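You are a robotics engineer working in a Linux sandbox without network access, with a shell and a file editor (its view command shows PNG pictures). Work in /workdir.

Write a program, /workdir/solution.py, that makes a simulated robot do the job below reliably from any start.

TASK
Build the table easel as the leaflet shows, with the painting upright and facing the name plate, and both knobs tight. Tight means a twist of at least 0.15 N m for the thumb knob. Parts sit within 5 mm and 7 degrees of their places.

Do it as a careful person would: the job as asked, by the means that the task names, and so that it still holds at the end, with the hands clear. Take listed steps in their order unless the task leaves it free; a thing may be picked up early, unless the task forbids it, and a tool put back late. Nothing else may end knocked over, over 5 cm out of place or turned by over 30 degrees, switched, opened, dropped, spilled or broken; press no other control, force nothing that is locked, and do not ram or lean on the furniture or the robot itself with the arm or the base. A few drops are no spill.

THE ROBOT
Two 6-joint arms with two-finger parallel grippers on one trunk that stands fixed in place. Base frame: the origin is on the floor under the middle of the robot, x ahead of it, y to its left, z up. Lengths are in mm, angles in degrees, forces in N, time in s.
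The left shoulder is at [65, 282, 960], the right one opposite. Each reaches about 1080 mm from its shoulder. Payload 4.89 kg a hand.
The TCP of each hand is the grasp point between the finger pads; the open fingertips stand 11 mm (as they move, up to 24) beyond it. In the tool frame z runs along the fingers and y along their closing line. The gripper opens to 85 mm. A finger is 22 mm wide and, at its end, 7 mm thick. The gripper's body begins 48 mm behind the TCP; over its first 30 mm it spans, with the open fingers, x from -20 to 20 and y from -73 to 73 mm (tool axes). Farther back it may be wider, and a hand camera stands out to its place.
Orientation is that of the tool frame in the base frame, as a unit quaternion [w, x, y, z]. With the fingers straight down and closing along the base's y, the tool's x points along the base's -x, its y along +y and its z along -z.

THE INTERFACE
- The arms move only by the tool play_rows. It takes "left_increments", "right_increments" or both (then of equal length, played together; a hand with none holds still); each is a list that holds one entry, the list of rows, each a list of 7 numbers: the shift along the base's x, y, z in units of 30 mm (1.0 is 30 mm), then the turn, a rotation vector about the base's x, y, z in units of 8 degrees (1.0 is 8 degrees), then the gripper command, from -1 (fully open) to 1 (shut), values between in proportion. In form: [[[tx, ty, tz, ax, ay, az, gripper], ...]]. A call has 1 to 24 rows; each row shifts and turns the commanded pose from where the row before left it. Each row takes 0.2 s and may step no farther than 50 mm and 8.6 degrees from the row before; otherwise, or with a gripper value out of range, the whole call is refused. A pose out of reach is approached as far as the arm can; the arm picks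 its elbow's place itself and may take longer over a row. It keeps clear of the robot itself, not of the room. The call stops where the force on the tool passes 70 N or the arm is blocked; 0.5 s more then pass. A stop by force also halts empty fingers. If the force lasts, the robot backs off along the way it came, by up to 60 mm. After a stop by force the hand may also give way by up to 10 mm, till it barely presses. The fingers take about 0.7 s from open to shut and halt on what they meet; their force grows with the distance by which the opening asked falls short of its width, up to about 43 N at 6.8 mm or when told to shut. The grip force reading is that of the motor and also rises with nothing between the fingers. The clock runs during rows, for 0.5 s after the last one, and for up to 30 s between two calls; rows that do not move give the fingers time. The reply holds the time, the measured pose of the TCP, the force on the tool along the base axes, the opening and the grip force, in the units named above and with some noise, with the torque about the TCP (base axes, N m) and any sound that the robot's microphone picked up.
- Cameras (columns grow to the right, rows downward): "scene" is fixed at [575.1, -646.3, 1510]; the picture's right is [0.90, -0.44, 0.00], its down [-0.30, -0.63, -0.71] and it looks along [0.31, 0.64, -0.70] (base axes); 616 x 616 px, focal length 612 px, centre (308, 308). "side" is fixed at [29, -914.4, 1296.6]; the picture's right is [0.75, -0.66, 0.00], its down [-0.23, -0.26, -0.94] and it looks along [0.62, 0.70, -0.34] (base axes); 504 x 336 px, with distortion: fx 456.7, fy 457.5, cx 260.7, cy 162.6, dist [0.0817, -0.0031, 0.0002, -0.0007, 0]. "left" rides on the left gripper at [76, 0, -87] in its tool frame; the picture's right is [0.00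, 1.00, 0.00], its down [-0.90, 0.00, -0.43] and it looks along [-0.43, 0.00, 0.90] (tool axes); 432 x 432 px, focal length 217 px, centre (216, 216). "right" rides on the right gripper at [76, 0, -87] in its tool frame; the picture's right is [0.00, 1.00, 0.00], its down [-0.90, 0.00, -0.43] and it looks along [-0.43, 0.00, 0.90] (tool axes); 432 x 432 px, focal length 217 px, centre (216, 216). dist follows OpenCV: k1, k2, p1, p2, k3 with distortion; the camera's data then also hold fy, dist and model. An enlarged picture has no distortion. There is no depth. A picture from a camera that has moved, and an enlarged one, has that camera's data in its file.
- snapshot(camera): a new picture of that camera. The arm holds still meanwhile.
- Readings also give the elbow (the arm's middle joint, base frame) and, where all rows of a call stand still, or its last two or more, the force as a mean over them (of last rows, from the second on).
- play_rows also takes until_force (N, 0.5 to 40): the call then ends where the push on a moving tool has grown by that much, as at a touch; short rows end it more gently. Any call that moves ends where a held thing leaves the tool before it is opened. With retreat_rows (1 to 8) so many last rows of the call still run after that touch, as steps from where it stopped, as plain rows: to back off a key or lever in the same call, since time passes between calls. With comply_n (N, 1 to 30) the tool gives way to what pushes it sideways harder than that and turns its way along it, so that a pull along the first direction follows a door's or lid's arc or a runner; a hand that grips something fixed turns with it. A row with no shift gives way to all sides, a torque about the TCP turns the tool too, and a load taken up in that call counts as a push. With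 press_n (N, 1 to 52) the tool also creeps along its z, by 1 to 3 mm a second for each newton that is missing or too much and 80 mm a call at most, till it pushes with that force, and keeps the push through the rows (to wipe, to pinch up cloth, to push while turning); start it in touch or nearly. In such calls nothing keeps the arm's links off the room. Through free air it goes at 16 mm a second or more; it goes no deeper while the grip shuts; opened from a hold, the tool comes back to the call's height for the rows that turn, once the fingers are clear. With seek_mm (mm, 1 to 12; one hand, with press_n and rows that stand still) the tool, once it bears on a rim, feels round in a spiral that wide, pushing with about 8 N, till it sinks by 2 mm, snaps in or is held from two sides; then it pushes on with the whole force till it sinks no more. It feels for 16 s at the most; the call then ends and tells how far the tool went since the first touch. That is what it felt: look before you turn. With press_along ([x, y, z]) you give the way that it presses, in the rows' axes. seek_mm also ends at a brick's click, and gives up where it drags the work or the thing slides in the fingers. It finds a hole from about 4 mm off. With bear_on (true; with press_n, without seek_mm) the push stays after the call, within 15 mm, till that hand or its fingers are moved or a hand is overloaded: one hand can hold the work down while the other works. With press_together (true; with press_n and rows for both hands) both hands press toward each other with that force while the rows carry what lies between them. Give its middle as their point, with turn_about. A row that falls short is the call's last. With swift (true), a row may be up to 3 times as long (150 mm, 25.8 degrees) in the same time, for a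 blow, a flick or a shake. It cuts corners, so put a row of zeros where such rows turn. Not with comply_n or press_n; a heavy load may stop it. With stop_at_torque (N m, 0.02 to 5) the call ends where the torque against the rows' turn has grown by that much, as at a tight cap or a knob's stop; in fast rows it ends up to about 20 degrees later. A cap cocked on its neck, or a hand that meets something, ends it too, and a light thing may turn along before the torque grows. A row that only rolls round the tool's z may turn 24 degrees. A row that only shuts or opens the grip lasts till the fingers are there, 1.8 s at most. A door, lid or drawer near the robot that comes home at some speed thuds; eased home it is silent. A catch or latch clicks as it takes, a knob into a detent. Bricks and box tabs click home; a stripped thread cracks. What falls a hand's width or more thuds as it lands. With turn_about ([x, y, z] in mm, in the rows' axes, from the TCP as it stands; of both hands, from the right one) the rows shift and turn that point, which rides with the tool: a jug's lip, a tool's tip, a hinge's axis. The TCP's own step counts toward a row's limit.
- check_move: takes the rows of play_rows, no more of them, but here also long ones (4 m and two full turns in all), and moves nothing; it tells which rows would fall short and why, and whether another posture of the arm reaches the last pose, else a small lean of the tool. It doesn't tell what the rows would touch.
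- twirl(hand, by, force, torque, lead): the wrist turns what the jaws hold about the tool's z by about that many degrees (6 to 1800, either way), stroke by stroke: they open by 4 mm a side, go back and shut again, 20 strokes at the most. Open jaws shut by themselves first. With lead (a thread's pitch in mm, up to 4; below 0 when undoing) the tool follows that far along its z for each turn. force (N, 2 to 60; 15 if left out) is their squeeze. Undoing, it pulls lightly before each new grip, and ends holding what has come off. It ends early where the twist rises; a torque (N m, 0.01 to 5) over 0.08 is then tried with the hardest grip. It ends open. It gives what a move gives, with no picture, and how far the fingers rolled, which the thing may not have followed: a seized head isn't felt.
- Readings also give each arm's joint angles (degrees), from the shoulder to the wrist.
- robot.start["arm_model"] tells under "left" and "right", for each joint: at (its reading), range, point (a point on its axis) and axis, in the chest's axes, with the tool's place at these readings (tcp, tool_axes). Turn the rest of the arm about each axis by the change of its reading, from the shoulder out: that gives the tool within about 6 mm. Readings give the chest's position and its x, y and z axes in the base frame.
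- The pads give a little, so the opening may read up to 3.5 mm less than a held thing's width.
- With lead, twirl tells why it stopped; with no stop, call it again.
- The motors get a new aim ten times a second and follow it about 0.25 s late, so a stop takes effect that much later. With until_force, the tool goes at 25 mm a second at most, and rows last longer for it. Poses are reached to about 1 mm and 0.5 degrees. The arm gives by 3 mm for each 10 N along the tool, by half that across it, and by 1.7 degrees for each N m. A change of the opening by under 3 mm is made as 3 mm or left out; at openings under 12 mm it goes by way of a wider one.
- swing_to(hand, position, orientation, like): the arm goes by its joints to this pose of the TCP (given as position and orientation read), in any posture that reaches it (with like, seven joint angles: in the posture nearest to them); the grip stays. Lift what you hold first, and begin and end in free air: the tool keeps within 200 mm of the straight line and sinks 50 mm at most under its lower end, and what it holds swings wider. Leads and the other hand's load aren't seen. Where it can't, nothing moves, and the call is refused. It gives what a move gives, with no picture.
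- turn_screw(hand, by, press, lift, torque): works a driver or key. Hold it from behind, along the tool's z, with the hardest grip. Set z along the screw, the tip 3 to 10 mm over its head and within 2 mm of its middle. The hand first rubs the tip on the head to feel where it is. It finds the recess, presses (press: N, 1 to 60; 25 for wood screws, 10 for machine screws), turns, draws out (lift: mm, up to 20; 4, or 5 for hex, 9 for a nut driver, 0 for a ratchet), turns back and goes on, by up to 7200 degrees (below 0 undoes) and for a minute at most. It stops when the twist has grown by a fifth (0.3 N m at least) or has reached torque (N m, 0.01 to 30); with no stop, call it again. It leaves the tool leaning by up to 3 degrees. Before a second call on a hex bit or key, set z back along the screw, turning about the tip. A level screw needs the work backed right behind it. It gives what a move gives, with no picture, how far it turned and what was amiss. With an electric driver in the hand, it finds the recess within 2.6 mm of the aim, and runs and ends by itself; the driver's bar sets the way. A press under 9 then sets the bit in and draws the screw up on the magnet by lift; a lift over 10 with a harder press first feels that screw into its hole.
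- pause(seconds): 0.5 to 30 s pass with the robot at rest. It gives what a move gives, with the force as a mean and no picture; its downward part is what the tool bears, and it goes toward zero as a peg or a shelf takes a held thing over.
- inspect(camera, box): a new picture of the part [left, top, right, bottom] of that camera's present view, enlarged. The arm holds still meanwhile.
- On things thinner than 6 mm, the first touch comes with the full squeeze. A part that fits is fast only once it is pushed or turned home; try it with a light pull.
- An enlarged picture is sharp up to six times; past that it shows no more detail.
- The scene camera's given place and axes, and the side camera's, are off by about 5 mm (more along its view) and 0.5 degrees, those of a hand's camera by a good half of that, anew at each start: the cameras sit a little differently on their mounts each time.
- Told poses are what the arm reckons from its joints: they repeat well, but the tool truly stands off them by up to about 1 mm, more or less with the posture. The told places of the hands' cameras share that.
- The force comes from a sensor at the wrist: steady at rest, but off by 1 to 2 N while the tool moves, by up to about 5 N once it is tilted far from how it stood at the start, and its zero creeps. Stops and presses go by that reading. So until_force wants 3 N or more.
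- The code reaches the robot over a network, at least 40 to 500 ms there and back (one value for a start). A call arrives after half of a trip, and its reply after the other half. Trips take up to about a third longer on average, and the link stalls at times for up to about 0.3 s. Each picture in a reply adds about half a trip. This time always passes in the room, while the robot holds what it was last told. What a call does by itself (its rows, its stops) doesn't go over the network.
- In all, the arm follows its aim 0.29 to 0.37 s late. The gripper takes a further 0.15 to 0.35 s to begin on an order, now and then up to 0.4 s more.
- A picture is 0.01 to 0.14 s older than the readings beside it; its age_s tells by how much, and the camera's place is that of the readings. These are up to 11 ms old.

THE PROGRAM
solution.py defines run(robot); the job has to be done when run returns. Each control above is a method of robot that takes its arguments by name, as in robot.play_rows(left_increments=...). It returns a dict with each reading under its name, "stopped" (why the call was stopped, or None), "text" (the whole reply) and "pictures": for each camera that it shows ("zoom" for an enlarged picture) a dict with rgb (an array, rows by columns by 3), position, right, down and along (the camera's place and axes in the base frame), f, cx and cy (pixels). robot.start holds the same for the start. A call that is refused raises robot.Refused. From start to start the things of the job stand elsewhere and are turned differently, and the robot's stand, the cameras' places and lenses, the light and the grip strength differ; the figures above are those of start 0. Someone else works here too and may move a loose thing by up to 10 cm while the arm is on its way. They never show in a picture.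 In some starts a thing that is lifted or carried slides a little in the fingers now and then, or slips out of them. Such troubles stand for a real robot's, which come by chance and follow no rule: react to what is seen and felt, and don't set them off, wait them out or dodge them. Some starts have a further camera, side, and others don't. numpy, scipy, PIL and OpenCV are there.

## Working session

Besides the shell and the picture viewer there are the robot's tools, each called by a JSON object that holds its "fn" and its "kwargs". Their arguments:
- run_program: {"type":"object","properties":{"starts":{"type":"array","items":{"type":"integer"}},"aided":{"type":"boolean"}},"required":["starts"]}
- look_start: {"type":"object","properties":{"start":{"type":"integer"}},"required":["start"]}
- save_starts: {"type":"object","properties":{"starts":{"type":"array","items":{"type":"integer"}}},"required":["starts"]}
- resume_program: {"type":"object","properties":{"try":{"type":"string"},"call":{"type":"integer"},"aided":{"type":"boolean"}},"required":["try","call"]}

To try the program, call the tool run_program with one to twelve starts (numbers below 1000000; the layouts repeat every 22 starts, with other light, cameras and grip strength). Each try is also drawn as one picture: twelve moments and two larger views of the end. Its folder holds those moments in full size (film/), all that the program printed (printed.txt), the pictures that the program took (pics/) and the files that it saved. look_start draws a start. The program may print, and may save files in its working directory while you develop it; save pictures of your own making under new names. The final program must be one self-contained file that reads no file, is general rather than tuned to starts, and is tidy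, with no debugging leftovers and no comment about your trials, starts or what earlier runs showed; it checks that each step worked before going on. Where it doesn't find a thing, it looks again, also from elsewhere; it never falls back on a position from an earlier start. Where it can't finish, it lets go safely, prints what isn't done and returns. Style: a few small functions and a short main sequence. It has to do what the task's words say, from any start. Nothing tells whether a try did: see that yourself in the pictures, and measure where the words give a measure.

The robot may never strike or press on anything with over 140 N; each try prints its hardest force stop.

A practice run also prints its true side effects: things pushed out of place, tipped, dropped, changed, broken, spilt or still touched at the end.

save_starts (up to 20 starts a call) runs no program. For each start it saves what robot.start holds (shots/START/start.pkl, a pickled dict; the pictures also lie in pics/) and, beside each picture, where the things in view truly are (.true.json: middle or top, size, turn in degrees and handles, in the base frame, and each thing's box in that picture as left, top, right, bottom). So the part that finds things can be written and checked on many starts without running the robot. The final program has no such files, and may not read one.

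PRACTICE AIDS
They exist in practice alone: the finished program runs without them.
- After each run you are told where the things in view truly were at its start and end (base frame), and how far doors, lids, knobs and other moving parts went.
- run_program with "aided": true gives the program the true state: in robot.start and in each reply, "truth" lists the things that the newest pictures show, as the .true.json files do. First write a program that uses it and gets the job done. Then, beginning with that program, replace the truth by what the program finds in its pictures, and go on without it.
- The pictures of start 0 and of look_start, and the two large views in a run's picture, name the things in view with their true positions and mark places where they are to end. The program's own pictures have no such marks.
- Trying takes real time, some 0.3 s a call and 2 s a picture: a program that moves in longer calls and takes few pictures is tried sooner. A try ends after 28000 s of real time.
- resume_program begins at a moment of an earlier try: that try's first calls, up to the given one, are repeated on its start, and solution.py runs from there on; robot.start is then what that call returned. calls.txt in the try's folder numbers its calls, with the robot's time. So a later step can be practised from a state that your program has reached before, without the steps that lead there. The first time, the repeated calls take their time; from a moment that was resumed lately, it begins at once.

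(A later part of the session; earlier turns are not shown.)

{"fn": "run_program", "kwargs": {"starts": [5,6,7,9,10,11,15,17,66,67,69,84], "aided": true}}

```text
start 5: the program ran to its end; ended at 1163 s after 416 calls; force stops 0; side effects: none; picture: runs/016_start5/film.png
truly, at the start (base frame, mm): easel base middle [883.0, 46.0, 755.0], turned -62.0 degrees; easel post middle [945.0, 414.0, 839.0], turned -75.0 degrees; collar middle [629.0, 138.0, 750.0], turned 141.0 degrees; easel post middle [974.0, 308.0, 839.0], turned -75.0 degrees; collar middle [767.0, 349.0, 750.0], turned 90.0 degrees; easel ledge middle [712.0, 118.0, 749.0], turned -79.0 degrees; panel painting middle [886.0, -222.0, 791.0], turned -77.0 degrees; clamp bar middle [897.0, 225.0, 748.0], turned -175.0 degrees; top rail middle [677.0, -199.0, 746.0], turned 112.0 degrees; sun crest middle [960.0, 361.0, 787.0], turned -75.0 degrees; stamped name plate middle [818.0, -238.0, 765.0], turned -77.0 degrees; thumb knob middle [958.0, -214.0, 750.0], turned -41.0 degrees; thumb knob middle [767.0, -388.0, 750.0], turned -5.0 degrees; panel block middle [852.0, -230.0, 749.0], turned -77.0 degrees
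truly, at the end (base frame, mm): easel base middle [761.0, 1.0, 755.0], turned -62.0 degrees; easel post middle [726.0, 82.0, 839.0], turned -64.0 degrees; collar middle [809.0, -73.0, 780.0], turned 118.0 degrees; easel post middle [809.0, -74.0, 839.0], turned -154.0 degrees; collar middle [726.0, 82.0, 780.0], turned 118.0 degrees; easel ledge middle [768.0, 4.0, 799.0], turned -62.0 degrees; panel painting middle [767.0, 5.0, 841.0], turned -62.0 degrees; clamp bar middle [768.0, 4.0, 885.0], turned 118.0 degrees; top rail middle [768.0, 5.0, 918.0], turned 119.0 degrees; sun crest middle [768.0, 4.0, 945.0], turned -62.0 degrees; stamped name plate middle [814.0, -220.0, 772.0], turned -76.0 degrees; thumb knob middle [726.0, 82.0, 934.0], turned -132.0 degrees; thumb knob middle [809.0, -74.0, 934.0], turned -117.0 degrees
Trying again: the rail slipped out of the fingers.
Trying again: the plate slipped out of the fingers.
Trying again: the plate is not where it was.
Trying again: the plate is not where it was.
Trying again: the plate is not where it was.
Trying again: the plate is not where it was.
Not done: plate (the same step went wrong five times).

start 6: the program ran to its end; ended at 1397 s after 624 calls; force stops 0; side effects: none; picture: runs/016_start6/film.png
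truly, at the start (base frame, mm): easel base middle [864.0, -64.0, 755.0], turned -83.0 degrees; easel post middle [875.0, 229.0, 839.0], turned -98.0 degrees; collar middle [969.0, -42.0, 750.0], turned 66.0 degrees; easel post middle [860.0, 120.0, 839.0], turned -98.0 degrees; collar middle [963.0, 117.0, 750.0], turned -137.0 degrees; easel ledge middle [725.0, 23.0, 749.0], turned 76.0 degrees; panel painting middle [952.0, -377.0, 791.0], turned -86.0 degrees; clamp bar middle [774.0, 275.0, 748.0], turned -102.0 degrees; top rail middle [736.0, -295.0, 746.0], turned 43.0 degrees; sun crest middle [867.0, 175.0, 787.0], turned -98.0 degrees; stamped name plate middle [883.0, -383.0, 765.0], turned -86.0 degrees; thumb knob middle [682.0, -534.0, 750.0], turned -170.0 degrees; thumb knob middle [891.0, -242.0, 750.0], turned -90.0 degrees; panel block middle [918.0, -380.0, 749.0], turned -86.0 degrees; post block middle [867.0, 175.0, 753.0], turned -98.0 degrees
truly, at the end (base frame, mm): easel base middle [858.0, -219.0, 755.0], turned 166.0 degrees; easel post middle [786.0, -294.0, 769.0], turned 174.0 degrees; collar middle [868.0, -334.0, 768.0], turned -88.0 degrees; easel post middle [844.0, -60.0, 772.0], turned 160.0 degrees; collar middle [766.0, -222.0, 780.0], turned 173.0 degrees; easel ledge middle [899.0, -164.0, 790.0], turned -15.0 degrees; panel painting middle [867.0, -104.0, 743.0], turned 174.0 degrees; clamp bar middle [935.0, -67.0, 762.0], turned -21.0 degrees; top rail middle [954.0, -18.0, 755.0], turned -21.0 degrees; sun crest middle [867.0, 175.0, 787.0], turned -98.0 degrees; stamped name plate middle [881.0, -389.0, 765.0], turned -86.0 degrees; thumb knob middle [877.0, 28.0, 754.0], turned 157.0 degrees; thumb knob middle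 [759.0, -332.0, 752.0], turned -5.0 degrees
Trying again: the fingers missed the collar.
Trying again: the knob 2 does not go in.
Trying again: the knob is not where it was.
Trying again: the knob is not where it was.
Trying again: the knob is not where it was.
Not done: knob 2, crest, plate (not found: knob 2).

start 7: the program ran to its end; ended at 1203 s after 511 calls; force stops 0; side effects: none; picture: runs/016_start7/film.png
truly, at the start (base frame, mm): easel base middle [907.0, 80.0, 755.0], turned -97.0 degrees; easel post middle [982.0, 406.0, 839.0], turned -117.0 degrees; collar middle [697.0, 11.0, 750.0], turned -169.0 degrees; easel post middle [931.0, 308.0, 839.0], turned -117.0 degrees; collar middle [704.0, 220.0, 750.0], turned 97.0 degrees; easel ledge middle [766.0, 158.0, 749.0], turned -91.0 degrees; panel painting middle [966.0, -211.0, 791.0], turned -116.0 degrees; clamp bar middle [700.0, 404.0, 748.0], turned 89.0 degrees; top rail middle [685.0, -197.0, 746.0], turned 126.0 degrees; sun crest middle [957.0, 357.0, 787.0], turned -117.0 degrees; stamped name plate middle [903.0, -180.0, 765.0], turned -116.0 degrees; thumb knob middle [813.0, -251.0, 750.0], turned -73.0 degrees; thumb knob middle [676.0, -415.0, 750.0], turned 129.0 degrees; panel block middle [934.0, -195.0, 749.0], turned -116.0 degrees
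truly, at the end (base frame, mm): easel base middle [780.0, 41.0, 755.0], turned -69.0 degrees; easel post middle [819.0, -38.0, 839.0], turned -71.0 degrees; collar middle [755.0, 126.0, 780.0], turned -159.0 degrees; easel post middle [755.0, 126.0, 839.0], turned -69.0 degrees; collar middle [818.0, -38.0, 780.0], turned 111.0 degrees; easel ledge middle [787.0, 44.0, 799.0], turned -69.0 degrees; panel painting middle [786.0, 45.0, 841.0], turned -69.0 degrees; clamp bar middle [787.0, 44.0, 885.0], turned -69.0 degrees; top rail middle [786.0, 44.0, 918.0], turned 112.0 degrees; sun crest middle [957.0, 357.0, 787.0], turned -117.0 degrees; stamped name plate middle [903.0, -180.0, 765.0], turned -116.0 degrees; thumb knob middle [819.0, -38.0, 934.0], turned -178.0 degrees; thumb knob middle [960.0, -98.0, 750.0], turned 149.0 degrees
Trying again: the knob 1 does not go in.
Trying again: the knob did not screw on.
Trying again: the knob is not where it was.
Trying again: the knob 2 is out of reach.
Trying again: the knob 2 is out of reach.
Trying again: the knob 2 is out of reach.
Trying again: the knob 2 is out of reach.
Not done: knob 2, crest, plate (the same step went wrong five times).

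start 9: the program ran to its end; ended at 1037 s after 509 calls; force stops 0; side effects: none; picture: runs/016_start9/film.png
truly, at the start (base frame, mm): easel base middle [793.0, -10.0, 755.0], turned 96.0 degrees; easel post middle [880.0, 315.0, 839.0], turned -107.0 degrees; collar middle [940.0, 36.0, 750.0], turned -105.0 degrees; easel post middle [848.0, 210.0, 839.0], turned -107.0 degrees; collar middle [908.0, 116.0, 750.0], turned -84.0 degrees; easel ledge middle [678.0, 24.0, 749.0], turned 92.0 degrees; panel painting middle [877.0, -259.0, 791.0], turned -86.0 degrees; clamp bar middle [731.0, 327.0, 748.0], turned -61.0 degrees; top rail middle [634.0, -288.0, 746.0], turned 85.0 degrees; sun crest middle [864.0, 263.0, 787.0], turned -107.0 degrees; stamped name plate middle [807.0, -264.0, 765.0], turned -86.0 degrees; thumb knob middle [994.0, -7.0, 750.0], turned 174.0 degrees; thumb knob middle [689.0, -126.0, 750.0], turned -102.0 degrees; post block middle [864.0, 263.0, 753.0], turned -107.0 degrees; panel block middle [842.0, -261.0, 749.0], turned -86.0 degrees
truly, at the end (base frame, mm): easel base middle [745.0, -32.0, 755.0], turned 120.0 degrees; easel post middle [873.0, 73.0, 747.0], turned 153.0 degrees; collar middle [786.0, -107.0, 780.0], turned -59.0 degrees; easel post middle [695.0, 42.0, 839.0], turned -148.0 degrees; collar middle [694.0, 41.0, 780.0], turned -149.0 degrees; easel ledge middle [748.0, -29.0, 799.0], turned 127.0 degrees; panel painting middle [747.0, -28.0, 841.0], turned 127.0 degrees; clamp bar middle [743.0, 287.0, 748.0], turned -72.0 degrees; top rail middle [634.0, -288.0, 746.0], turned 85.0 degrees; sun crest middle [864.0, 263.0, 787.0], turned -107.0 degrees; stamped name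 plate middle [807.0, -264.0, 765.0], turned -86.0 degrees; thumb knob middle [994.0, -7.0, 750.0], turned 174.0 degrees; thumb knob middle [689.0, -126.0, 750.0], turned -102.0 degrees
Trying again: the bar does not go in.
Trying again: the bar does not go in.
Trying again: the bar does not go in.
Trying again: the bar slipped out of the fingers.
Trying again: the bar does not go in.
Not done: bar, rail, knob 1, knob 2, crest, plate (the same step went wrong five times).

start 10: the program ran to its end; ended at 899 s after 292 calls; force stops 0; side effects: none; picture: runs/016_start10/film.png
truly, at the start (base frame, mm): easel base middle [818.0, 20.0, 755.0], turned 175.0 degrees; easel post middle [805.0, 250.0, 839.0], turned -110.0 degrees; collar middle [934.0, 238.0, 750.0], turned 82.0 degrees; easel post middle [768.0, 146.0, 839.0], turned -110.0 degrees; collar middle [926.0, 441.0, 750.0], turned 56.0 degrees; easel ledge middle [631.0, 60.0, 749.0], turned 90.0 degrees; panel painting middle [925.0, -252.0, 791.0], turned -80.0 degrees; clamp bar middle [737.0, 419.0, 748.0], turned 40.0 degrees; top rail middle [658.0, -310.0, 746.0], turned 90.0 degrees; sun crest middle [787.0, 198.0, 787.0], turned -110.0 degrees; stamped name plate middle [856.0, -263.0, 765.0], turned -80.0 degrees; thumb knob middle [815.0, -447.0, 750.0], turned 53.0 degrees; thumb knob middle [759.0, -207.0, 750.0], turned 154.0 degrees; post block middle [787.0, 198.0, 753.0], turned -110.0 degrees; panel block middle [890.0, -257.0, 749.0], turned -80.0 degrees
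truly, at the end (base frame, mm): easel base middle [719.0, -39.0, 755.0], turned 175.0 degrees; easel post middle [807.0, -53.0, 839.0], turned -97.0 degrees; collar middle [631.0, -39.0, 780.0], turned 85.0 degrees; easel post middle [631.0, -39.0, 839.0], turned -96.0 degrees; collar middle [807.0, -53.0, 780.0], turned -5.0 degrees; easel ledge middle [719.0, -46.0, 799.0], turned -5.0 degrees; panel painting middle [718.0, -46.0, 841.0], turned 176.0 degrees; clamp bar middle [719.0, -46.0, 885.0], turned -5.0 degrees; top rail middle [720.0, -46.0, 918.0], turned 176.0 degrees; sun crest middle [720.0, -45.0, 945.0], turned 176.0 degrees; stamped name plate middle [723.0, -2.0, 777.0], turned 175.0 degrees; thumb knob middle [807.0, -53.0, 934.0], turned 12.0 degrees; thumb knob middle [631.0, -39.0, 934.0], turned 123.0 degrees
The easel is built.

start 11: the program ran to its end; ended at 1069 s after 338 calls; force stops 0; side effects: none; picture: runs/016_start11/film.png
truly, at the start (base frame, mm): easel base middle [904.0, 99.0, 755.0], turned 124.0 degrees; easel post middle [993.0, 385.0, 839.0], turned -116.0 degrees; collar middle [707.0, 485.0, 750.0], turned 49.0 degrees; easel post middle [945.0, 286.0, 839.0], turned -116.0 degrees; collar middle [836.0, 464.0, 750.0], turned 58.0 degrees; easel ledge middle [694.0, 180.0, 749.0], turned -62.0 degrees; panel painting middle [921.0, -220.0, 791.0], turned -103.0 degrees; clamp bar middle [738.0, 344.0, 748.0], turned 174.0 degrees; top rail middle [740.0, -264.0, 746.0], turned 65.0 degrees; sun crest middle [969.0, 335.0, 787.0], turned -116.0 degrees; stamped name plate middle [853.0, -204.0, 765.0], turned -103.0 degrees; thumb knob middle [711.0, 36.0, 750.0], turned -177.0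 degrees; thumb knob middle [652.0, 15.0, 750.0], turned -131.0 degrees
truly, at the end (base frame, mm): easel base middle [781.0, 1.0, 755.0], turned 51.0 degrees; easel post middle [831.0, 73.0, 839.0], turned -131.0 degrees; collar middle [719.0, -63.0, 780.0], turned -40.0 degrees; easel post middle [719.0, -63.0, 839.0], turned -132.0 degrees; collar middle [831.0, 73.0, 780.0], turned 50.0 degrees; easel ledge middle [775.0, 5.0, 799.0], turned 51.0 degrees; panel painting middle [775.0, 5.0, 841.0], turned 51.0 degrees; clamp bar middle [775.0, 5.0, 885.0], turned -129.0 degrees; top rail middle [776.0, 5.0, 918.0], turned 51.0 degrees; sun crest middle [776.0, 5.0, 945.0], turned -129.0 degrees; stamped name plate middle [809.0, -23.0, 777.0], turned 51.0 degrees; thumb knob middle [831.0, 73.0, 934.0], turned -116.0 degrees; thumb knob middle [720.0, -63.0, 934.0], turned -149.0 degrees
Trying again: the left hand stopped in row 12 (left hand): the held thing left the tool; the commanded pose is now the measured one.
Trying again: the left hand stopped in row 13 (left hand): the held thing left the tool; the commanded pose is now the measured one.
The easel is built.

start 15: the program ran to its end; ended at 447 s after 190 calls; force stops 0; side effects: none; picture: runs/016_start15/film.png
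truly, at the start (base frame, mm): easel base middle [893.0, -42.0, 755.0], turned -10.0 degrees; easel post middle [880.0, 248.0, 839.0], turned -122.0 degrees; collar middle [863.0, 325.0, 750.0], turned 116.0 degrees; easel post middle [821.0, 155.0, 839.0], turned -122.0 degrees; collar middle [850.0, 78.0, 750.0], turned 48.0 degrees; easel ledge middle [768.0, -158.0, 749.0], turned -179.0 degrees; panel painting middle [882.0, -395.0, 791.0], turned -111.0 degrees; clamp bar middle [679.0, 222.0, 748.0], turned 55.0 degrees; top rail middle [668.0, -389.0, 746.0], turned -91.0 degrees; sun crest middle [851.0, 202.0, 787.0], turned -122.0 degrees; stamped name plate middle [817.0, -370.0, 765.0], turned -111.0 degrees; thumb knob middle [730.0, -394.0, 750.0], turned -36.0 degrees; thumb knob middle [746.0, -246.0, 750.0], turned 150.0 degrees; post block middle [851.0, 202.0, 753.0], turned -122.0 degrees; panel block middle [850.0, -383.0, 749.0], turned -111.0 degrees
truly, at the end (base frame, mm): easel base middle [722.0, -40.0, 755.0], turned -10.0 degrees; easel post middle [810.0, -49.0, 839.0], turned -100.0 degrees; collar middle [810.0, -49.0, 780.0], turned 80.0 degrees; easel post middle [636.0, -18.0, 839.0], turned -100.0 degrees; collar middle [636.0, -18.0, 780.0], turned 80.0 degrees; easel ledge middle [723.0, -34.0, 799.0], turned 170.0 degrees; panel painting middle [723.0, -33.0, 841.0], turned -10.0 degrees; clamp bar middle [766.0, 112.0, 772.0], turned 16.0 degrees; top rail middle [668.0, -389.0, 746.0], turned -91.0 degrees; sun crest middle [851.0, 202.0, 787.0], turned -122.0 degrees; stamped name plate middle [817.0, -370.0, 765.0], turned -111.0 degrees; thumb knob middle [730.0, -394.0, 750.0], turned -36.0 degrees; thumb knob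 middle [746.0, -246.0, 750.0], turned 150.0 degrees
Trying again: the bar slipped out of the fingers.
Not done: bar, rail, knob 1, knob 2, crest, plate (not found: bar).

start 17: the program ran to its end; ended at 952 s after 344 calls; force stops 0; side effects: none; picture: runs/016_start17/film.png
truly, at the start (base frame, mm): easel base middle [930.0, 90.0, 755.0], turned 174.0 degrees; easel post middle [904.0, 361.0, 839.0], turned -89.0 degrees; collar middle [875.0, -12.0, 750.0], turned 117.0 degrees; easel post middle [906.0, 252.0, 839.0], turned -89.0 degrees; collar middle [652.0, 183.0, 750.0], turned -92.0 degrees; easel ledge middle [688.0, -4.0, 749.0], turned -93.0 degrees; panel painting middle [871.0, -195.0, 791.0], turned -126.0 degrees; clamp bar middle [720.0, 321.0, 748.0], turned -132.0 degrees; top rail middle [687.0, -305.0, 746.0], turned 81.0 degrees; sun crest middle [905.0, 307.0, 787.0], turned -89.0 degrees; stamped name plate middle [814.0, -154.0, 765.0], turned -126.0 degrees; thumb knob middle [803.0, -35.0, 750.0], turned -143.0 degrees; thumb knob middle [802.0, -387.0, 750.0], turned 57.0 degrees; panel block middle [843.0, -174.0, 749.0], turned -126.0 degrees
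truly, at the end (base frame, mm): easel base middle [705.0, 37.0, 755.0], turned -129.0 degrees; easel post middle [765.0, 101.0, 839.0], turned -129.0 degrees; collar middle [766.0, 100.0, 780.0], turned 51.0 degrees; easel post middle [655.0, -37.0, 839.0], turned -131.0 degrees; collar middle [655.0, -37.0, 780.0], turned -129.0 degrees; easel ledge middle [710.0, 32.0, 799.0], turned -129.0 degrees; panel painting middle [711.0, 32.0, 841.0], turned -129.0 degrees; clamp bar middle [710.0, 32.0, 885.0], turned -129.0 degrees; top rail middle [710.0, 32.0, 918.0], turned 52.0 degrees; sun crest middle [905.0, 307.0, 787.0], turned -89.0 degrees; stamped name plate middle [814.0, -154.0, 765.0], turned -126.0 degrees; thumb knob middle [655.0, -37.0, 934.0], turned -153.0 degrees; thumb knob middle [632.0, 330.0, 753.0], turned 40.0 degrees
Trying again: the knob is not where it was.
Trying again: the knob did not screw on.
Trying again: the knob is not where it was.
Not done: knob 2, crest, plate (not found: knob 2).

start 66: the program ran to its end; ended at 870 s after 329 calls; force stops 0; side effects: none; picture: runs/016_start66/film.png
truly, at the start (base frame, mm): easel base middle [882.0, 116.0, 755.0], turned 172.0 degrees; easel post middle [880.0, 378.0, 839.0], turned -78.0 degrees; collar middle [870.0, 474.0, 750.0], turned -88.0 degrees; easel post middle [903.0, 271.0, 839.0], turned -78.0 degrees; collar middle [1027.0, 270.0, 750.0], turned 158.0 degrees; easel ledge middle [695.0, 127.0, 749.0], turned -77.0 degrees; panel painting middle [789.0, -150.0, 791.0], turned -114.0 degrees; clamp bar middle [676.0, 407.0, 748.0], turned 75.0 degrees; top rail middle [805.0, -345.0, 746.0], turned 9.0 degrees; sun crest middle [892.0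, 325.0, 787.0], turned -78.0 degrees; stamped name plate middle [725.0, -122.0, 765.0], turned -114.0 degrees; thumb knob middle [937.0, -51.0, 750.0], turned -79.0 degrees; thumb knob middle [633.0, -197.0, 750.0], turned -1.0 degrees; panel block middle [757.0, -136.0, 749.0], turned -114.0 degrees; post block middle [892.0, 325.0, 753.0], turned -78.0 degrees
truly, at the end (base frame, mm): easel base middle [721.0, 99.0, 755.0], turned 125.0 degrees; easel post middle [664.0, 166.0, 839.0], turned -145.0 degrees; collar middle [664.0, 167.0, 780.0], turned -145.0 degrees; easel post middle [766.0, 24.0, 839.0], turned -147.0 degrees; collar middle [766.0, 23.0, 780.0], turned -145.0 degrees; easel ledge middle [716.0, 95.0, 799.0], turned -55.0 degrees; panel painting middle [716.0, 95.0, 841.0], turned 125.0 degrees; clamp bar middle [715.0, 95.0, 885.0], turned -54.0 degrees; top rail middle [716.0, 96.0, 918.0], turned -54.0 degrees; sun crest middle [715.0, 96.0, 945.0], turned -54.0 degrees; stamped name plate middle [751.0, 121.0, 777.0], turned 125.0 degrees; thumb knob middle [766.0, 24.0, 934.0], turned -165.0 degrees; thumb knob middle [664.0, 166.0, 934.0], turned -80.0 degrees
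The easel is built.

start 67: the program ran to its end; ended at 451 s after 174 calls; force stops 0; side effects: none; picture: runs/016_start67/film.png
truly, at the start (base frame, mm): easel base middle [864.0, 183.0, 755.0], turned 180.0 degrees; easel post middle [876.0, 416.0, 839.0], turned -85.0 degrees; collar middle [956.0, 352.0, 750.0], turned 113.0 degrees; easel post middle [886.0, 307.0, 839.0], turned -85.0 degrees; collar middle [721.0, 305.0, 750.0], turned 60.0 degrees; easel ledge middle [696.0, 137.0, 749.0], turned -88.0 degrees; panel painting middle [894.0, -77.0, 791.0], turned -79.0 degrees; clamp bar middle [686.0, 487.0, 748.0], turned 80.0 degrees; top rail middle [632.0, 127.0, 746.0], turned 92.0 degrees; sun crest middle [881.0, 361.0, 787.0], turned -85.0 degrees; stamped name plate middle [826.0, -90.0, 765.0], turned -79.0 degrees; thumb knob middle [700.0, -38.0, 750.0], turned -98.0 degrees; thumb knob middle [884.0, -252.0, 750.0], turned -74.0 degrees; panel block middle [860.0, -83.0, 749.0], turned -79.0 degrees
truly, at the end (base frame, mm): easel base middle [864.0, 175.0, 755.0], turned 176.0 degrees; easel post middle [876.0, 416.0, 839.0], turned -85.0 degrees; collar middle [956.0, 352.0, 750.0], turned 113.0 degrees; easel post middle [886.0, 307.0, 839.0], turned -85.0 degrees; collar middle [721.0, 305.0, 750.0], turned 60.0 degrees; easel ledge middle [625.0, -126.0, 749.0], turned -90.0 degrees; panel painting middle [894.0, -77.0, 791.0], turned -79.0 degrees; clamp bar middle [686.0, 487.0, 748.0], turned 80.0 degrees; top rail middle [750.0, -125.0, 746.0], turned 90.0 degrees; sun crest middle [881.0, 361.0, 787.0], turned -85.0 degrees; stamped name plate middle [826.0, -90.0, 765.0], turned -79.0 degrees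; thumb knob middle [700.0, -38.0, 750.0], turned -98.0 degrees; thumb knob middle [884.0, -252.0, 750.0], turned -74.0 degrees
Trying again: the fingers missed the base.
Trying again: the fingers missed the base.
Trying again: the fingers missed the base.
Trying again: the fingers missed the base.
Trying again: the fingers missed the base.
Not done: post 1, post 2, collar 1, collar 2, ledge, painting, bar, rail, knob 1, knob 2, crest, plate (the same step went wrong five times).

start 69: the program ran to its end; ended at 876 s after 286 calls; force stops 0; side effects: none; picture: runs/016_start69/film.png
truly, at the start (base frame, mm): easel base middle [811.0, 48.0, 755.0], turned -77.0 degrees; easel post middle [911.0, 403.0, 839.0], turned -96.0 degrees; collar middle [713.0, 397.0, 750.0], turned -68.0 degrees; easel post middle [899.0, 293.0, 839.0], turned -96.0 degrees; collar middle [701.0, 260.0, 750.0], turned -85.0 degrees; easel ledge middle [1006.0, -2.0, 749.0], turned 100.0 degrees; panel painting middle [895.0, -189.0, 791.0], turned -90.0 degrees; clamp bar middle [825.0, 488.0, 748.0], turned 8.0 degrees; top rail middle [732.0, -206.0, 746.0], turned 110.0 degrees; sun crest middle [905.0, 348.0, 787.0], turned -96.0 degrees; stamped name plate middle [825.0, -189.0, 765.0], turned -90.0 degrees; thumb knob middle [969.0, -284.0, 750.0], turned 154.0 degrees; thumb knob middle [683.0, -399.0, 750.0], turned 11.0 degrees; post block middle [905.0, 348.0, 753.0], turned -96.0 degrees; panel block middle [860.0, -189.0, 749.0], turned -90.0 degrees
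truly, at the end (base frame, mm): easel base middle [701.0, 40.0, 755.0], turned -77.0 degrees; easel post middle [727.0, -45.0, 839.0], turned -80.0 degrees; collar middle [727.0, -45.0, 780.0], turned -78.0 degrees; easel post middle [688.0, 127.0, 839.0], turned -80.0 degrees; collar middle [688.0, 127.0, 780.0], turned -78.0 degrees; easel ledge middle [708.0, 41.0, 799.0], turned 103.0 degrees; panel painting middle [708.0, 41.0, 841.0], turned -77.0 degrees; clamp bar middle [708.0, 41.0, 885.0], turned -77.0 degrees; top rail middle [707.0, 40.0, 918.0], turned -77.0 degrees; sun crest middle [905.0, 348.0, 787.0], turned -96.0 degrees; stamped name plate middle [825.0, -189.0, 765.0], turned -90.0 degrees; thumb knob middle [688.0, 127.0, 934.0], turned -127.0 degrees; thumb knob middle [727.0, -45.0, 934.0], turned 79.0 degrees
Trying again: the knob 2 is not in its seat.
Not done: knob 2, crest, plate (not found: knob 2).

start 84: the program ran to its end; ended at 827 s after 286 calls; force stops 0; side effects: none; picture: runs/016_start84/film.png
truly, at the start (base frame, mm): easel base middle [808.0, 30.0, 755.0], turned -3.0 degrees; easel post middle [801.0, 268.0, 839.0], turned -95.0 degrees; collar middle [721.0, 350.0, 750.0], turned 96.0 degrees; easel post middle [792.0, 158.0, 839.0], turned -95.0 degrees; collar middle [904.0, 131.0, 750.0], turned -24.0 degrees; easel ledge middle [625.0, -27.0, 749.0], turned -90.0 degrees; panel painting middle [907.0, -234.0, 791.0], turned -68.0 degrees; clamp bar middle [1058.0, 183.0, 748.0], turned 81.0 degrees; top rail middle [626.0, -311.0, 746.0], turned -98.0 degrees; sun crest middle [797.0, 213.0, 787.0], turned -95.0 degrees; stamped name plate middle [842.0, -260.0, 765.0], turned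 -68.0 degrees; thumb knob middle [740.0, -177.0, 750.0], turned -53.0 degrees; thumb knob middle [733.0, -354.0, 750.0], turned 74.0 degrees; post block middle [797.0, 213.0, 753.0], turned -95.0 degrees; panel block middle [875.0, -247.0, 749.0], turned -68.0 degrees
truly, at the end (base frame, mm): easel base middle [781.0, -18.0, 755.0], turned -61.0 degrees; easel post middle [830.0, -91.0, 839.0], turned -153.0 degrees; collar middle [830.0, -92.0, 780.0], turned 119.0 degrees; easel post middle [745.0, 62.0, 839.0], turned -153.0 degrees; collar middle [744.0, 62.0, 780.0], turned -61.0 degrees; easel ledge middle [787.0, -15.0, 799.0], turned 119.0 degrees; panel painting middle [787.0, -14.0, 841.0], turned -61.0 degrees; clamp bar middle [787.0, -15.0, 885.0], turned 119.0 degrees; top rail middle [787.0, -14.0, 918.0], turned 120.0 degrees; sun crest middle [786.0, -14.0, 945.0], turned -61.0 degrees; stamped name plate middle [749.0, -36.0, 777.0], turned -61.0 degrees; thumb knob middle [830.0, -91.0, 934.0], turned -136.0 degrees; thumb knob middle [745.0, 62.0, 934.0], turned -20.0 degrees
The easel is built.
```

```bash
cd /workdir/runs; sed -n '/== state rail/,$p' 016_start6/log.txt | grep -v "force on the tool changed" | cut -c1-185 | head -120
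```

```text
== state rail call 411 t 735.6
  pick knob right lean 0 at [ 680.9  -533.95  740.07] 0
    fit#57 [413] t=741 locate knob q=1.00 moved [0.6  0.07 0.1 ] [-0.02 -0.02 -4.98] err [-0.5   0.11  0.17] yaw -4.7/-170.0 z[740.0, 760.0]
      [414] off aim [-0.4  -0.1  -0.31] [-0.14  0.03  0.49] rest 1 {} F [-0.6, -0.1, 0.1]
      [415] off aim [-0.1  -0.2   0.19] [-0.14  0.03  0.49] rest 1 {'until_force': 8} F [-0.3, 0.2, 0.3]
    fit#58 [419] t=755 sight_bearer post q=0.81 moved [ 0.09 -0.75  0.06] [ 0.04  0.11 -0.18] err [-0.84 -1.6   0.06] yaw -82.0/-82.0 z[746.0, 932.0]
    fit#59 [420] t=755 check_hold knob q=0.94 moved [ 0.03 -0.25  0.76] [-0.03 -0.22 -0.24] err [-0.97 -1.35  0.93] yaw 128.0/-38.0 z[954.0, 974.0]
   peck [5 0] above seat 7.7
      [427] off aim [ 0.67  0.43 -0.  ] [ 0.3  -0.36 -0.04] rest 0 {'until_force': 8} F [-0.5, 0.3, 1.2]
   peck [0. 0.] above seat 5.6
   twirl 1140.0 7 None 833.5 [722.6, -126.9, 954.0]
   twirl 900.0 6 None 897.8 [722.8, -127.0, 951.0]
      [430] stop: the twist at the wrist rose to the torque asked for F [-0.4, 0.1, 0.4] M [-0.02, -0.05, 0.0] op 41.2
   twirl 130.0 3 the twist at the wrist rose to the torque asked for 924.5 [722.8, -126.8, 950.7]
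    fit#60 [435] t=936 locate knob q=0.97 moved [0.27 0.98 0.09] [-0.01  0.03 -0.85] err [-1.39 -0.68  0.09] yaw 127.1/-67.0 z[924.0, 944.0]
== state knob 1 call 435 t 936.4
  pick knob right lean 0 at [ 890.42 -241.1   740.26] 1
    fit#61 [437] t=941 locate knob q=0.70 moved [-0.21 -0.61  0.05] [ 0.   -0.01  8.1 ] err [-0.78  0.27  0.31] yaw 8.9/-90.0 z[740.0, 760.0]
      [438] off aim [ 0.37 -0.05  1.16] [0.02 0.33 0.03] rest 1 {} F [-0.4, 0.0, 0.5]
    fit#62 [443] t=953 sight_bearer post q=0.51 moved [-2.43 -4.19 -0.04] [0.02 0.01 0.01] err [-2.11 -4.41 -0.04] yaw -82.1/-82.0 z[746.0, 932.0]
    fit#63 [444] t=953 check_hold knob q=0.94 moved [-0.07  0.39 -0.44] [ 0.39 -0.02  4.04] err [-1.17 -1.06  0.61] yaw 101.9/-2.0 z[954.0, 974.0]
      [448] off aim [ 0.74 -0.02 -0.  ] [-0.02 -0.27  0.37] rest 0 {'until_force': 8} F [0.0, 0.2, -0.7]
   peck [5 0] above seat 5.5
      [450] off aim [-0.35 -0.17  1.32] [ 0.14 -0.1   0.37] rest 2 {} F [0.0, 1.0, -0.1]
      [451] off aim [ 0.55  0.23 -0.  ] [-0.02 -0.27  0.37] rest 0 {'until_force': 8} F [0.3, 0.7, 1.2]
   peck [0. 0.] above seat 5.2
      [453] off aim [ 0.54 -0.06 -1.28] [-0.18 -0.43  0.37] rest 2 {} F [1.4, -1.1, -2.5]
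      [454] off aim [0.74 0.34 0.  ] [-0.02 -0.27  0.37] rest 0 {'until_force': 8} F [0.5, 0.8, 1.6]
   peck [0.  1.5] above seat 4.9
      [456] off aim [ 0.07 -0.47 -0.88] [-0.12  0.3   0.37] rest 2 {} F [-1.1, -0.4, -1.7]
      [457] off aim [ 0.77  0.13 -0.  ] [-0.02 -0.27  0.37] rest 0 {'until_force': 8} F [-0.3, 0.6, 1.0]
   peck [ 0.  -1.5] above seat 5.1
      [459] off aim [ 0.16 -0.25 -0.98] [-0.26 -0.36  0.37] rest 2 {} F [0.7, -2.0, -3.0]
      [460] off aim [ 0.66  0.25 -0.  ] [-0.02 -0.27  0.37] rest 0 {'until_force': 8} F [-0.1, 0.5, 1.2]
   peck [1.5 0. ] above seat 5.1
      [462] off aim [ 0.05  0.12 -0.48] [ 0.06 -0.18  0.37] rest 2 {} F [-0.3, 1.0, -0.3]
   peck [-1.5  0. ] above seat 5.1
    fit#64 [466] t=984 sight_bearer post q=0.16 moved [-5.98  2.56  0.04] [0.01 0.04 0.01] err [ 18.99  -8.88 -24.96] yaw -82.1/-74.0 z[771.0, 957.0]
      [467] off aim [-0.03 -0.2  -0.5 ] [-0.19  0.05  0.37] rest 2 {} F [-0.4, -0.7, -5.0]
    fit#65 [468] t=986 sight_bearer post q=0.18 moved [-3.02 -1.1  -0.02] [-0.   -0.02 -0.06] err [ 24.85 -52.53 -25.02] yaw -82.2/-75.0 z[771.0, 957.0]
Trying again: the knob 2 does not go in.
      [469] off aim [ 1.07 -1.7   1.71] [ 0.62 -0.25  0.16] rest 1 {} F [1.3, -4.1, 4.0]
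      [470] off aim [ 0.67 -1.7   1.31] [ 0.39 -0.26 -0.07] rest 1 {} F [1.1, -6.9, 7.4]
    fit#66 [471] t=992 check_hold knob q=0.38 moved [0.85 0.19 0.09] [-0.02  0.19 -0.42] err [-0.39 -0.34  0.68] yaw 8.4/-101.0 z[764.0, 798.0]
      [472] off aim [ 0.67 -3.3   6.01] [ 1.31 -0.34 -0.07] rest 1 {} F [0.2, -11.1, 14.9]
      [473] off aim [ 2.17 -4.6   0.  ] [ 1.9  -0.77 -0.07] rest 0 {'until_force': 5} F [-0.2, -2.7, 1.1]
      [474] off aim [ 2.57 -5.8  -0.6 ] [ 2.24 -0.64 -0.19] rest 0 {} F [-0.3, -1.5, -0.9]
   TILTED {'name': 'easel post', 'centre': [786.0, -294.0, 769.0], 'size': [14.0, 14.0, 186.0], 'yaw': 174.0, 'tilt': 76, 'foot_top_z': [740.0, 798.0]}
   TILTED {'name': 'easel post', 'centre': [365.0, -316.0, 1093.0], 'size': [14.0, 14.0, 186.0], 'yaw': 157.0, 'tilt': 12, 'foot_top_z': [1001.0, 1186.0]}
   TILTED {'name': 'easel ledge', 'centre': [442.0, -362.0, 1028.0], 'size': [220.0, 42.0, 18.0], 'yaw': -24.0, 'tilt': 13, 'foot_top_z': [1008.0, 1048.0]}
   TILTED {'name': 'panel painting', 'centre': [867.0, -104.0, 743.0], 'size': [130.0, 6.0, 90.0], 'yaw': 174.0, 'tilt': 90, 'foot_top_z': [740.0, 746.0]}
   TILTED {'name': 'clamp bar', 'centre': [449.0, -338.0, 1158.0], 'size': [220.0, 28.0, 16.0], 'yaw': -23.0, 'tilt': 16, 'foot_top_z': [1144.0, 1172.0]}
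   TILTED {'name': 'top rail', 'centre': [452.0, -331.0, 1172.0], 'size': [220.0, 26.0, 12.0], 'yaw': -20.0, 'tilt': 12, 'foot_top_z': [1162.0, 1181.0]}
   TILTED {'name': 'thumb knob', 'centre': [370.0, -298.0, 1186.0], 'size': [27.0, 27.0, 20.0], 'yaw': 172.0, 'tilt': 12, 'foot_top_z': [1173.0, 1199.0]}
   TILTED {'name': 'thumb knob', 'centre': [759.0, -332.0, 752.0], 'size': [27.0, 27.0, 20.0], 'yaw': -5.0, 'tilt': 45, 'foot_top_z': [733.0, 772.0]}
== state lost67 call 480 t 1007.9
      [481] off aim [-0.2 -0.3 -0.7] [-0.44  0.19 -0.36] rest 2 {} F [0.3, 0.3, 0.1]
      [489] off aim [ 2.3 -3.6 -1.3] [ 1.03 -0.96  0.04] rest 2 {} F [-0.9, 0.5, -2.0]
  stock [(np.float64(334.6), 'bar'), (np.float64(321.6), 'rail'), (np.float64(286.1), 'post 2'), (np.float64(282.2), 'ledge')] 16 table [ 552.5 -700.  1000.   560. ]
  pick knob right lean 0 at [ 890.22 -241.71  740.31] 9
    fit#68 [511] t=1092 locate knob q=0.21 moved [-1.63 -2.71 -0.  ] [ 0.   -0.   -6.94] err [129.59  87.56  -1.7 ] yaw 2.0/-5.0 z[733.0, 772.0]
    fit#69 [513] t=1094 locate knob q=0.17 moved [ 3.74 -3.67  0.01] [ 0.01 -0.   -2.24] err [134.96  86.6   -1.69] yaw 6.7/-5.0 z[733.0, 772.0]
Trying again: the knob is not where it was.
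      [514] heard: ['heard: thud']
   TILTED {'name': 'easel post', 'centre': [786.0, -294.0, 769.0], 'size': [14.0, 14.0, 186.0], 'yaw': 174.0, 'tilt': 76, 'foot_top_z': [740.0, 798.0]}
   TILTED {'name': 'easel post', 'centre': [844.0, -60.0, 772.0], 'size': [14.0, 14.0, 186.0], 'yaw': 160.0, 'tilt': 101, 'foot_top_z': [747.0, 796.0]}
   TILTED {'name': 'easel ledge', 'centre': [899.0, -164.0, 790.0], 'size': [220.0, 42.0, 18.0], 'yaw': -15.0, 'tilt': 107, 'foot_top_z': [766.0, 813.0]}
   TILTED {'name': 'panel painting', 'centre': [867.0, -104.0, 743.0], 'size': [130.0, 6.0, 90.0], 'yaw': 174.0, 'tilt': 90, 'foot_top_z': [740.0, 746.0]}
   TILTED {'name': 'clamp bar', 'centre': [935.0, -67.0, 762.0], 'size': [220.0, 28.0, 16.0], 'yaw': -21.0, 'tilt': 101, 'foot_top_z': [740.0, 783.0]}
   TILTED {'name': 'top rail', 'centre': [954.0, -18.0, 755.0], 'size': [220.0, 26.0, 12.0], 'yaw': -21.0, 'tilt': 101, 'foot_top_z': [740.0, 771.0]}
   TILTED {'name': 'thumb knob', 'centre': [877.0, 28.0, 754.0], 'size': [27.0, 27.0, 20.0], 'yaw': 157.0, 'tilt': 101, 'foot_top_z': [736.0, 772.0]}
   TILTED {'name': 'thumb knob', 'centre': [759.0, -332.0, 752.0], 'size': [27.0, 27.0, 20.0], 'yaw': -5.0, 'tilt': 45, 'foot_top_z': [733.0, 772.0]}
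== state lost70 call 518 t 1101.6
      [526] off aim [-0.7 -0.4  0.9] [0.23 0.19 0.01] rest 2 {} F [-1.0, 0.2, 0.3]
      [540] off aim [-0.3  0.4  0.8] [0.33 0.3  0.36] rest 2 {} F [-0.5, 0.1, 0.1]
      [542] off aim [ 0.1 -0.2  0.7] [0.33 0.19 0.24] rest 2 {} F [-0.2, 0.0, 0.1]
  stock [(np.float64(295.8), 'rail'), (np.float64(277.9), 'collar 2'), (np.float64(276.2), 'knob 1'), (np.float64(260.1), 'bar')] 16 table [ 625. -700. 1000.  555.]
  pick knob left lean 0 at [877.21  29.32 739.96] -3
      [547] off aim [0.06 0.26 0.01] [ 0.38 -0.03 -0.21] rest 2 {} F [0.3, 1.1, 1.0]
    fit#71 [548] t=1194 locate knob q=0.25 moved [3.57 3.79 0.  ] [-0.    0.01 -7.98] err [ 3.79  5.14 -4.04] yaw -11.3/157.0 z[736.0, 772.0]
      [549] off aim [0.37 0.34 0.51] [ 0.38 -0.03 -0.21] rest 2 {} F [0.3, 0.8, 0.7]
    fit#72 [550] t=1196 locate knob q=0.25 moved [-0.18 -2.31  0.01] [ 0.01 -0.   -7.79] err [ 0.04 -0.97 -4.03] yaw -11.1/157.0 z[736.0, 772.0]
Trying again: the knob is not where it was.
   TILTED {'name': 'easel post', 'centre': [786.0, -294.0, 769.0], 'size': [14.0, 14.0, 186.0], 'yaw': 174.0, 'tilt': 76, 'foot_top_z': [740.0, 798.0]}
   TILTED {'name': 'easel post', 'centre': [844.0, -60.0, 772.0], 'size': [14.0, 14.0, 186.0], 'yaw': 160.0, 'tilt': 101, 'foot_top_z': [747.0, 796.0]}
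   TILTED {'name': 'easel ledge', 'centre': [899.0, -164.0, 790.0], 'size': [220.0, 42.0, 18.0], 'yaw': -15.0, 'tilt': 107, 'foot_top_z': [766.0, 813.0]}
   TILTED {'name': 'panel painting', 'centre': [867.0, -104.0, 743.0], 'size': [130.0, 6.0, 90.0], 'yaw': 174.0, 'tilt': 90, 'foot_top_z': [740.0, 746.0]}
   TILTED {'name': 'clamp bar', 'centre': [935.0, -67.0, 762.0], 'size': [220.0, 28.0, 16.0], 'yaw': -21.0, 'tilt': 101, 'foot_top_z': [740.0, 783.0]}
   TILTED {'name': 'top rail', 'centre': [954.0, -18.0, 755.0], 'size': [220.0, 26.0, 12.0], 'yaw': -21.0, 'tilt': 101, 'foot_top_z': [740.0, 771.0]}
   TILTED {'name': 'thumb knob', 'centre': [877.0, 28.0, 754.0], 'size': [27.0, 27.0, 20.0], 'yaw': 157.0, 'tilt': 101, 'foot_top_z': [736.0, 772.0]}
   TILTED {'name': 'thumb knob', 'centre': [759.0, -332.0, 752.0], 'size': [27.0, 27.0, 20.0], 'yaw': -5.0, 'tilt': 45, 'foot_top_z': [733.0, 772.0]}
== state lost73 call 555 t 1204.8
      [556] off aim [-0.2 -0.2  0.5] [ 0.35 -0.04 -0.21] rest 2 {} F [-0.1, 0.1, -0.4]
      [558] off aim [-1.1 -0.3  0.5] [ 0.35 -0.04 -0.21] rest 2 {} F [0.3, 0.9, 0.8]
      [560] off aim [-0.6 -0.   0.3] [ 0.35 -0.04 -0.21] rest 2 {} F [-0.4, 0.8, 0.3]
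      [570] off aim [-0.5  0.   0.1] [ 0.24 -0.16 -0.33] rest 2 {} F [0.0, 0.5, 0.0]
      [572] off aim [-0.7  0.   0.6] [ 0.36 -0.16 -0.33] rest 2 {} F [-0.3, 1.3, 0.7]
      [574] off aim [-0.9 -0.4  0.4] [ 0.24 -0.16 -0.33] rest 2 {} F [0.1, 0.4, 0.4]
      [577] off aim [-0.2  0.   0.9] [0.33 0.19 0.36] rest 2 {} F [-0.5, -0.1, 0.4]
      [579] off aim [-0.4  0.5  0.5] [0.33 0.07 0.36] rest 2 {} F [-0.4, -0.5, 0.5]
      [581] off aim [-0.7 -0.1  1.4] [0.33 0.07 0.36] rest 2 {} F [0.0, -0.1, 0.5]
  stock [(np.float64(295.8), 'rail'), (np.float64(277.9), 'collar 2'), (np.float64(276.2), 'knob 1'), (np.float64(260.1), 'bar')] 16 table [ 625.  -700.  1000.   557.5]
  pick knob left lean 0 at [877.79  28.1  740.47] -3
    fit#74 [586] t=1298 locate knob q=0.20 moved [1.78 6.07 0.  ] [0.   0.   1.68] err [ 2.6   6.16 -3.52] yaw -1.3/157.0 z[736.0, 772.0]
    fit#75 [588] t=1299 locate knob q=0.22 moved [-0.08 -0.83 -0.01] [ 0.01  0.01 -1.6 ] err [ 0.74 -0.74 -3.53] yaw -4.6/157.0 z[736.0, 772.0]
Trying again: the knob is not where it was.
   TILTED {'name': 'easel post', 'centre': [786.0, -294.0, 769.0], 'size': [14.0, 14.0, 186.0], 'yaw': 174.0, 'tilt': 76, 'foot_top_z': [740.0, 798.0]}
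   TILTED {'name': 'easel post', 'centre': [844.0, -60.0, 772.0], 'size': [14.0, 14.0, 186.0], 'yaw': 160.0, 'tilt': 101, 'foot_top_z': [747.0, 796.0]}
   TILTED {'name': 'easel ledge', 'centre': [899.0, -164.0, 790.0], 'size': [220.0, 42.0, 18.0], 'yaw': -15.0, 'tilt': 107, 'foot_top_z': [766.0, 813.0]}
   TILTED {'name': 'panel painting', 'centre': [867.0, -104.0, 743.0], 'size': [130.0, 6.0, 90.0], 'yaw': 174.0, 'tilt': 90, 'foot_top_z': [740.0, 746.0]}
   TILTED {'name': 'clamp bar', 'centre': [935.0, -67.0, 762.0], 'size': [220.0, 28.0, 16.0], 'yaw': -21.0, 'tilt': 101, 'foot_top_z': [740.0, 783.0]}
   TILTED {'name': 'top rail', 'centre': [954.0, -18.0, 755.0], 'size': [220.0, 26.0, 12.0], 'yaw': -21.0, 'tilt': 101, 'foot_top_z': [740.0, 771.0]}
   TILTED {'name': 'thumb knob', 'centre': [877.0, 28.0, 754.0], 'size': [27.0, 27.0, 20.0], 'yaw': 157.0, 'tilt': 101, 'foot_top_z': [736.0, 772.0]}
   TILTED {'name': 'thumb knob', 'centre': [759.0, -332.0, 752.0], 'size': [27.0, 27.0, 20.0], 'yaw': -5.0, 'tilt': 45, 'foot_top_z': [733.0, 772.0]}
== state lost76 call 593 t 1308.1
      [594] off aim [-1.   0.2  0.2] [ 0.35 -0.16 -0.21] rest 2 {} F [0.0, 0.7, 0.7]
      [596] off aim [-1.  -0.3  0.1] [ 0.35 -0.16 -0.21] rest 2 {} F [0.4, 1.0, 0.8]
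      [598] off aim [-1.  -0.1  0.3] [ 0.35 -0.16 -0.21] rest 2 {} F [0.6, 1.1, 0.3]
      [608] off aim [-0.5  0.   0. ] [ 0.36 -0.27 -0.33] rest 2 {} F [0.2, 0.8, 0.6]
      [610] off aim [-0.9 -0.4  0.5] [ 0.36 -0.27 -0.33] rest 2 {} F [0.3, 1.1, 0.7]
```

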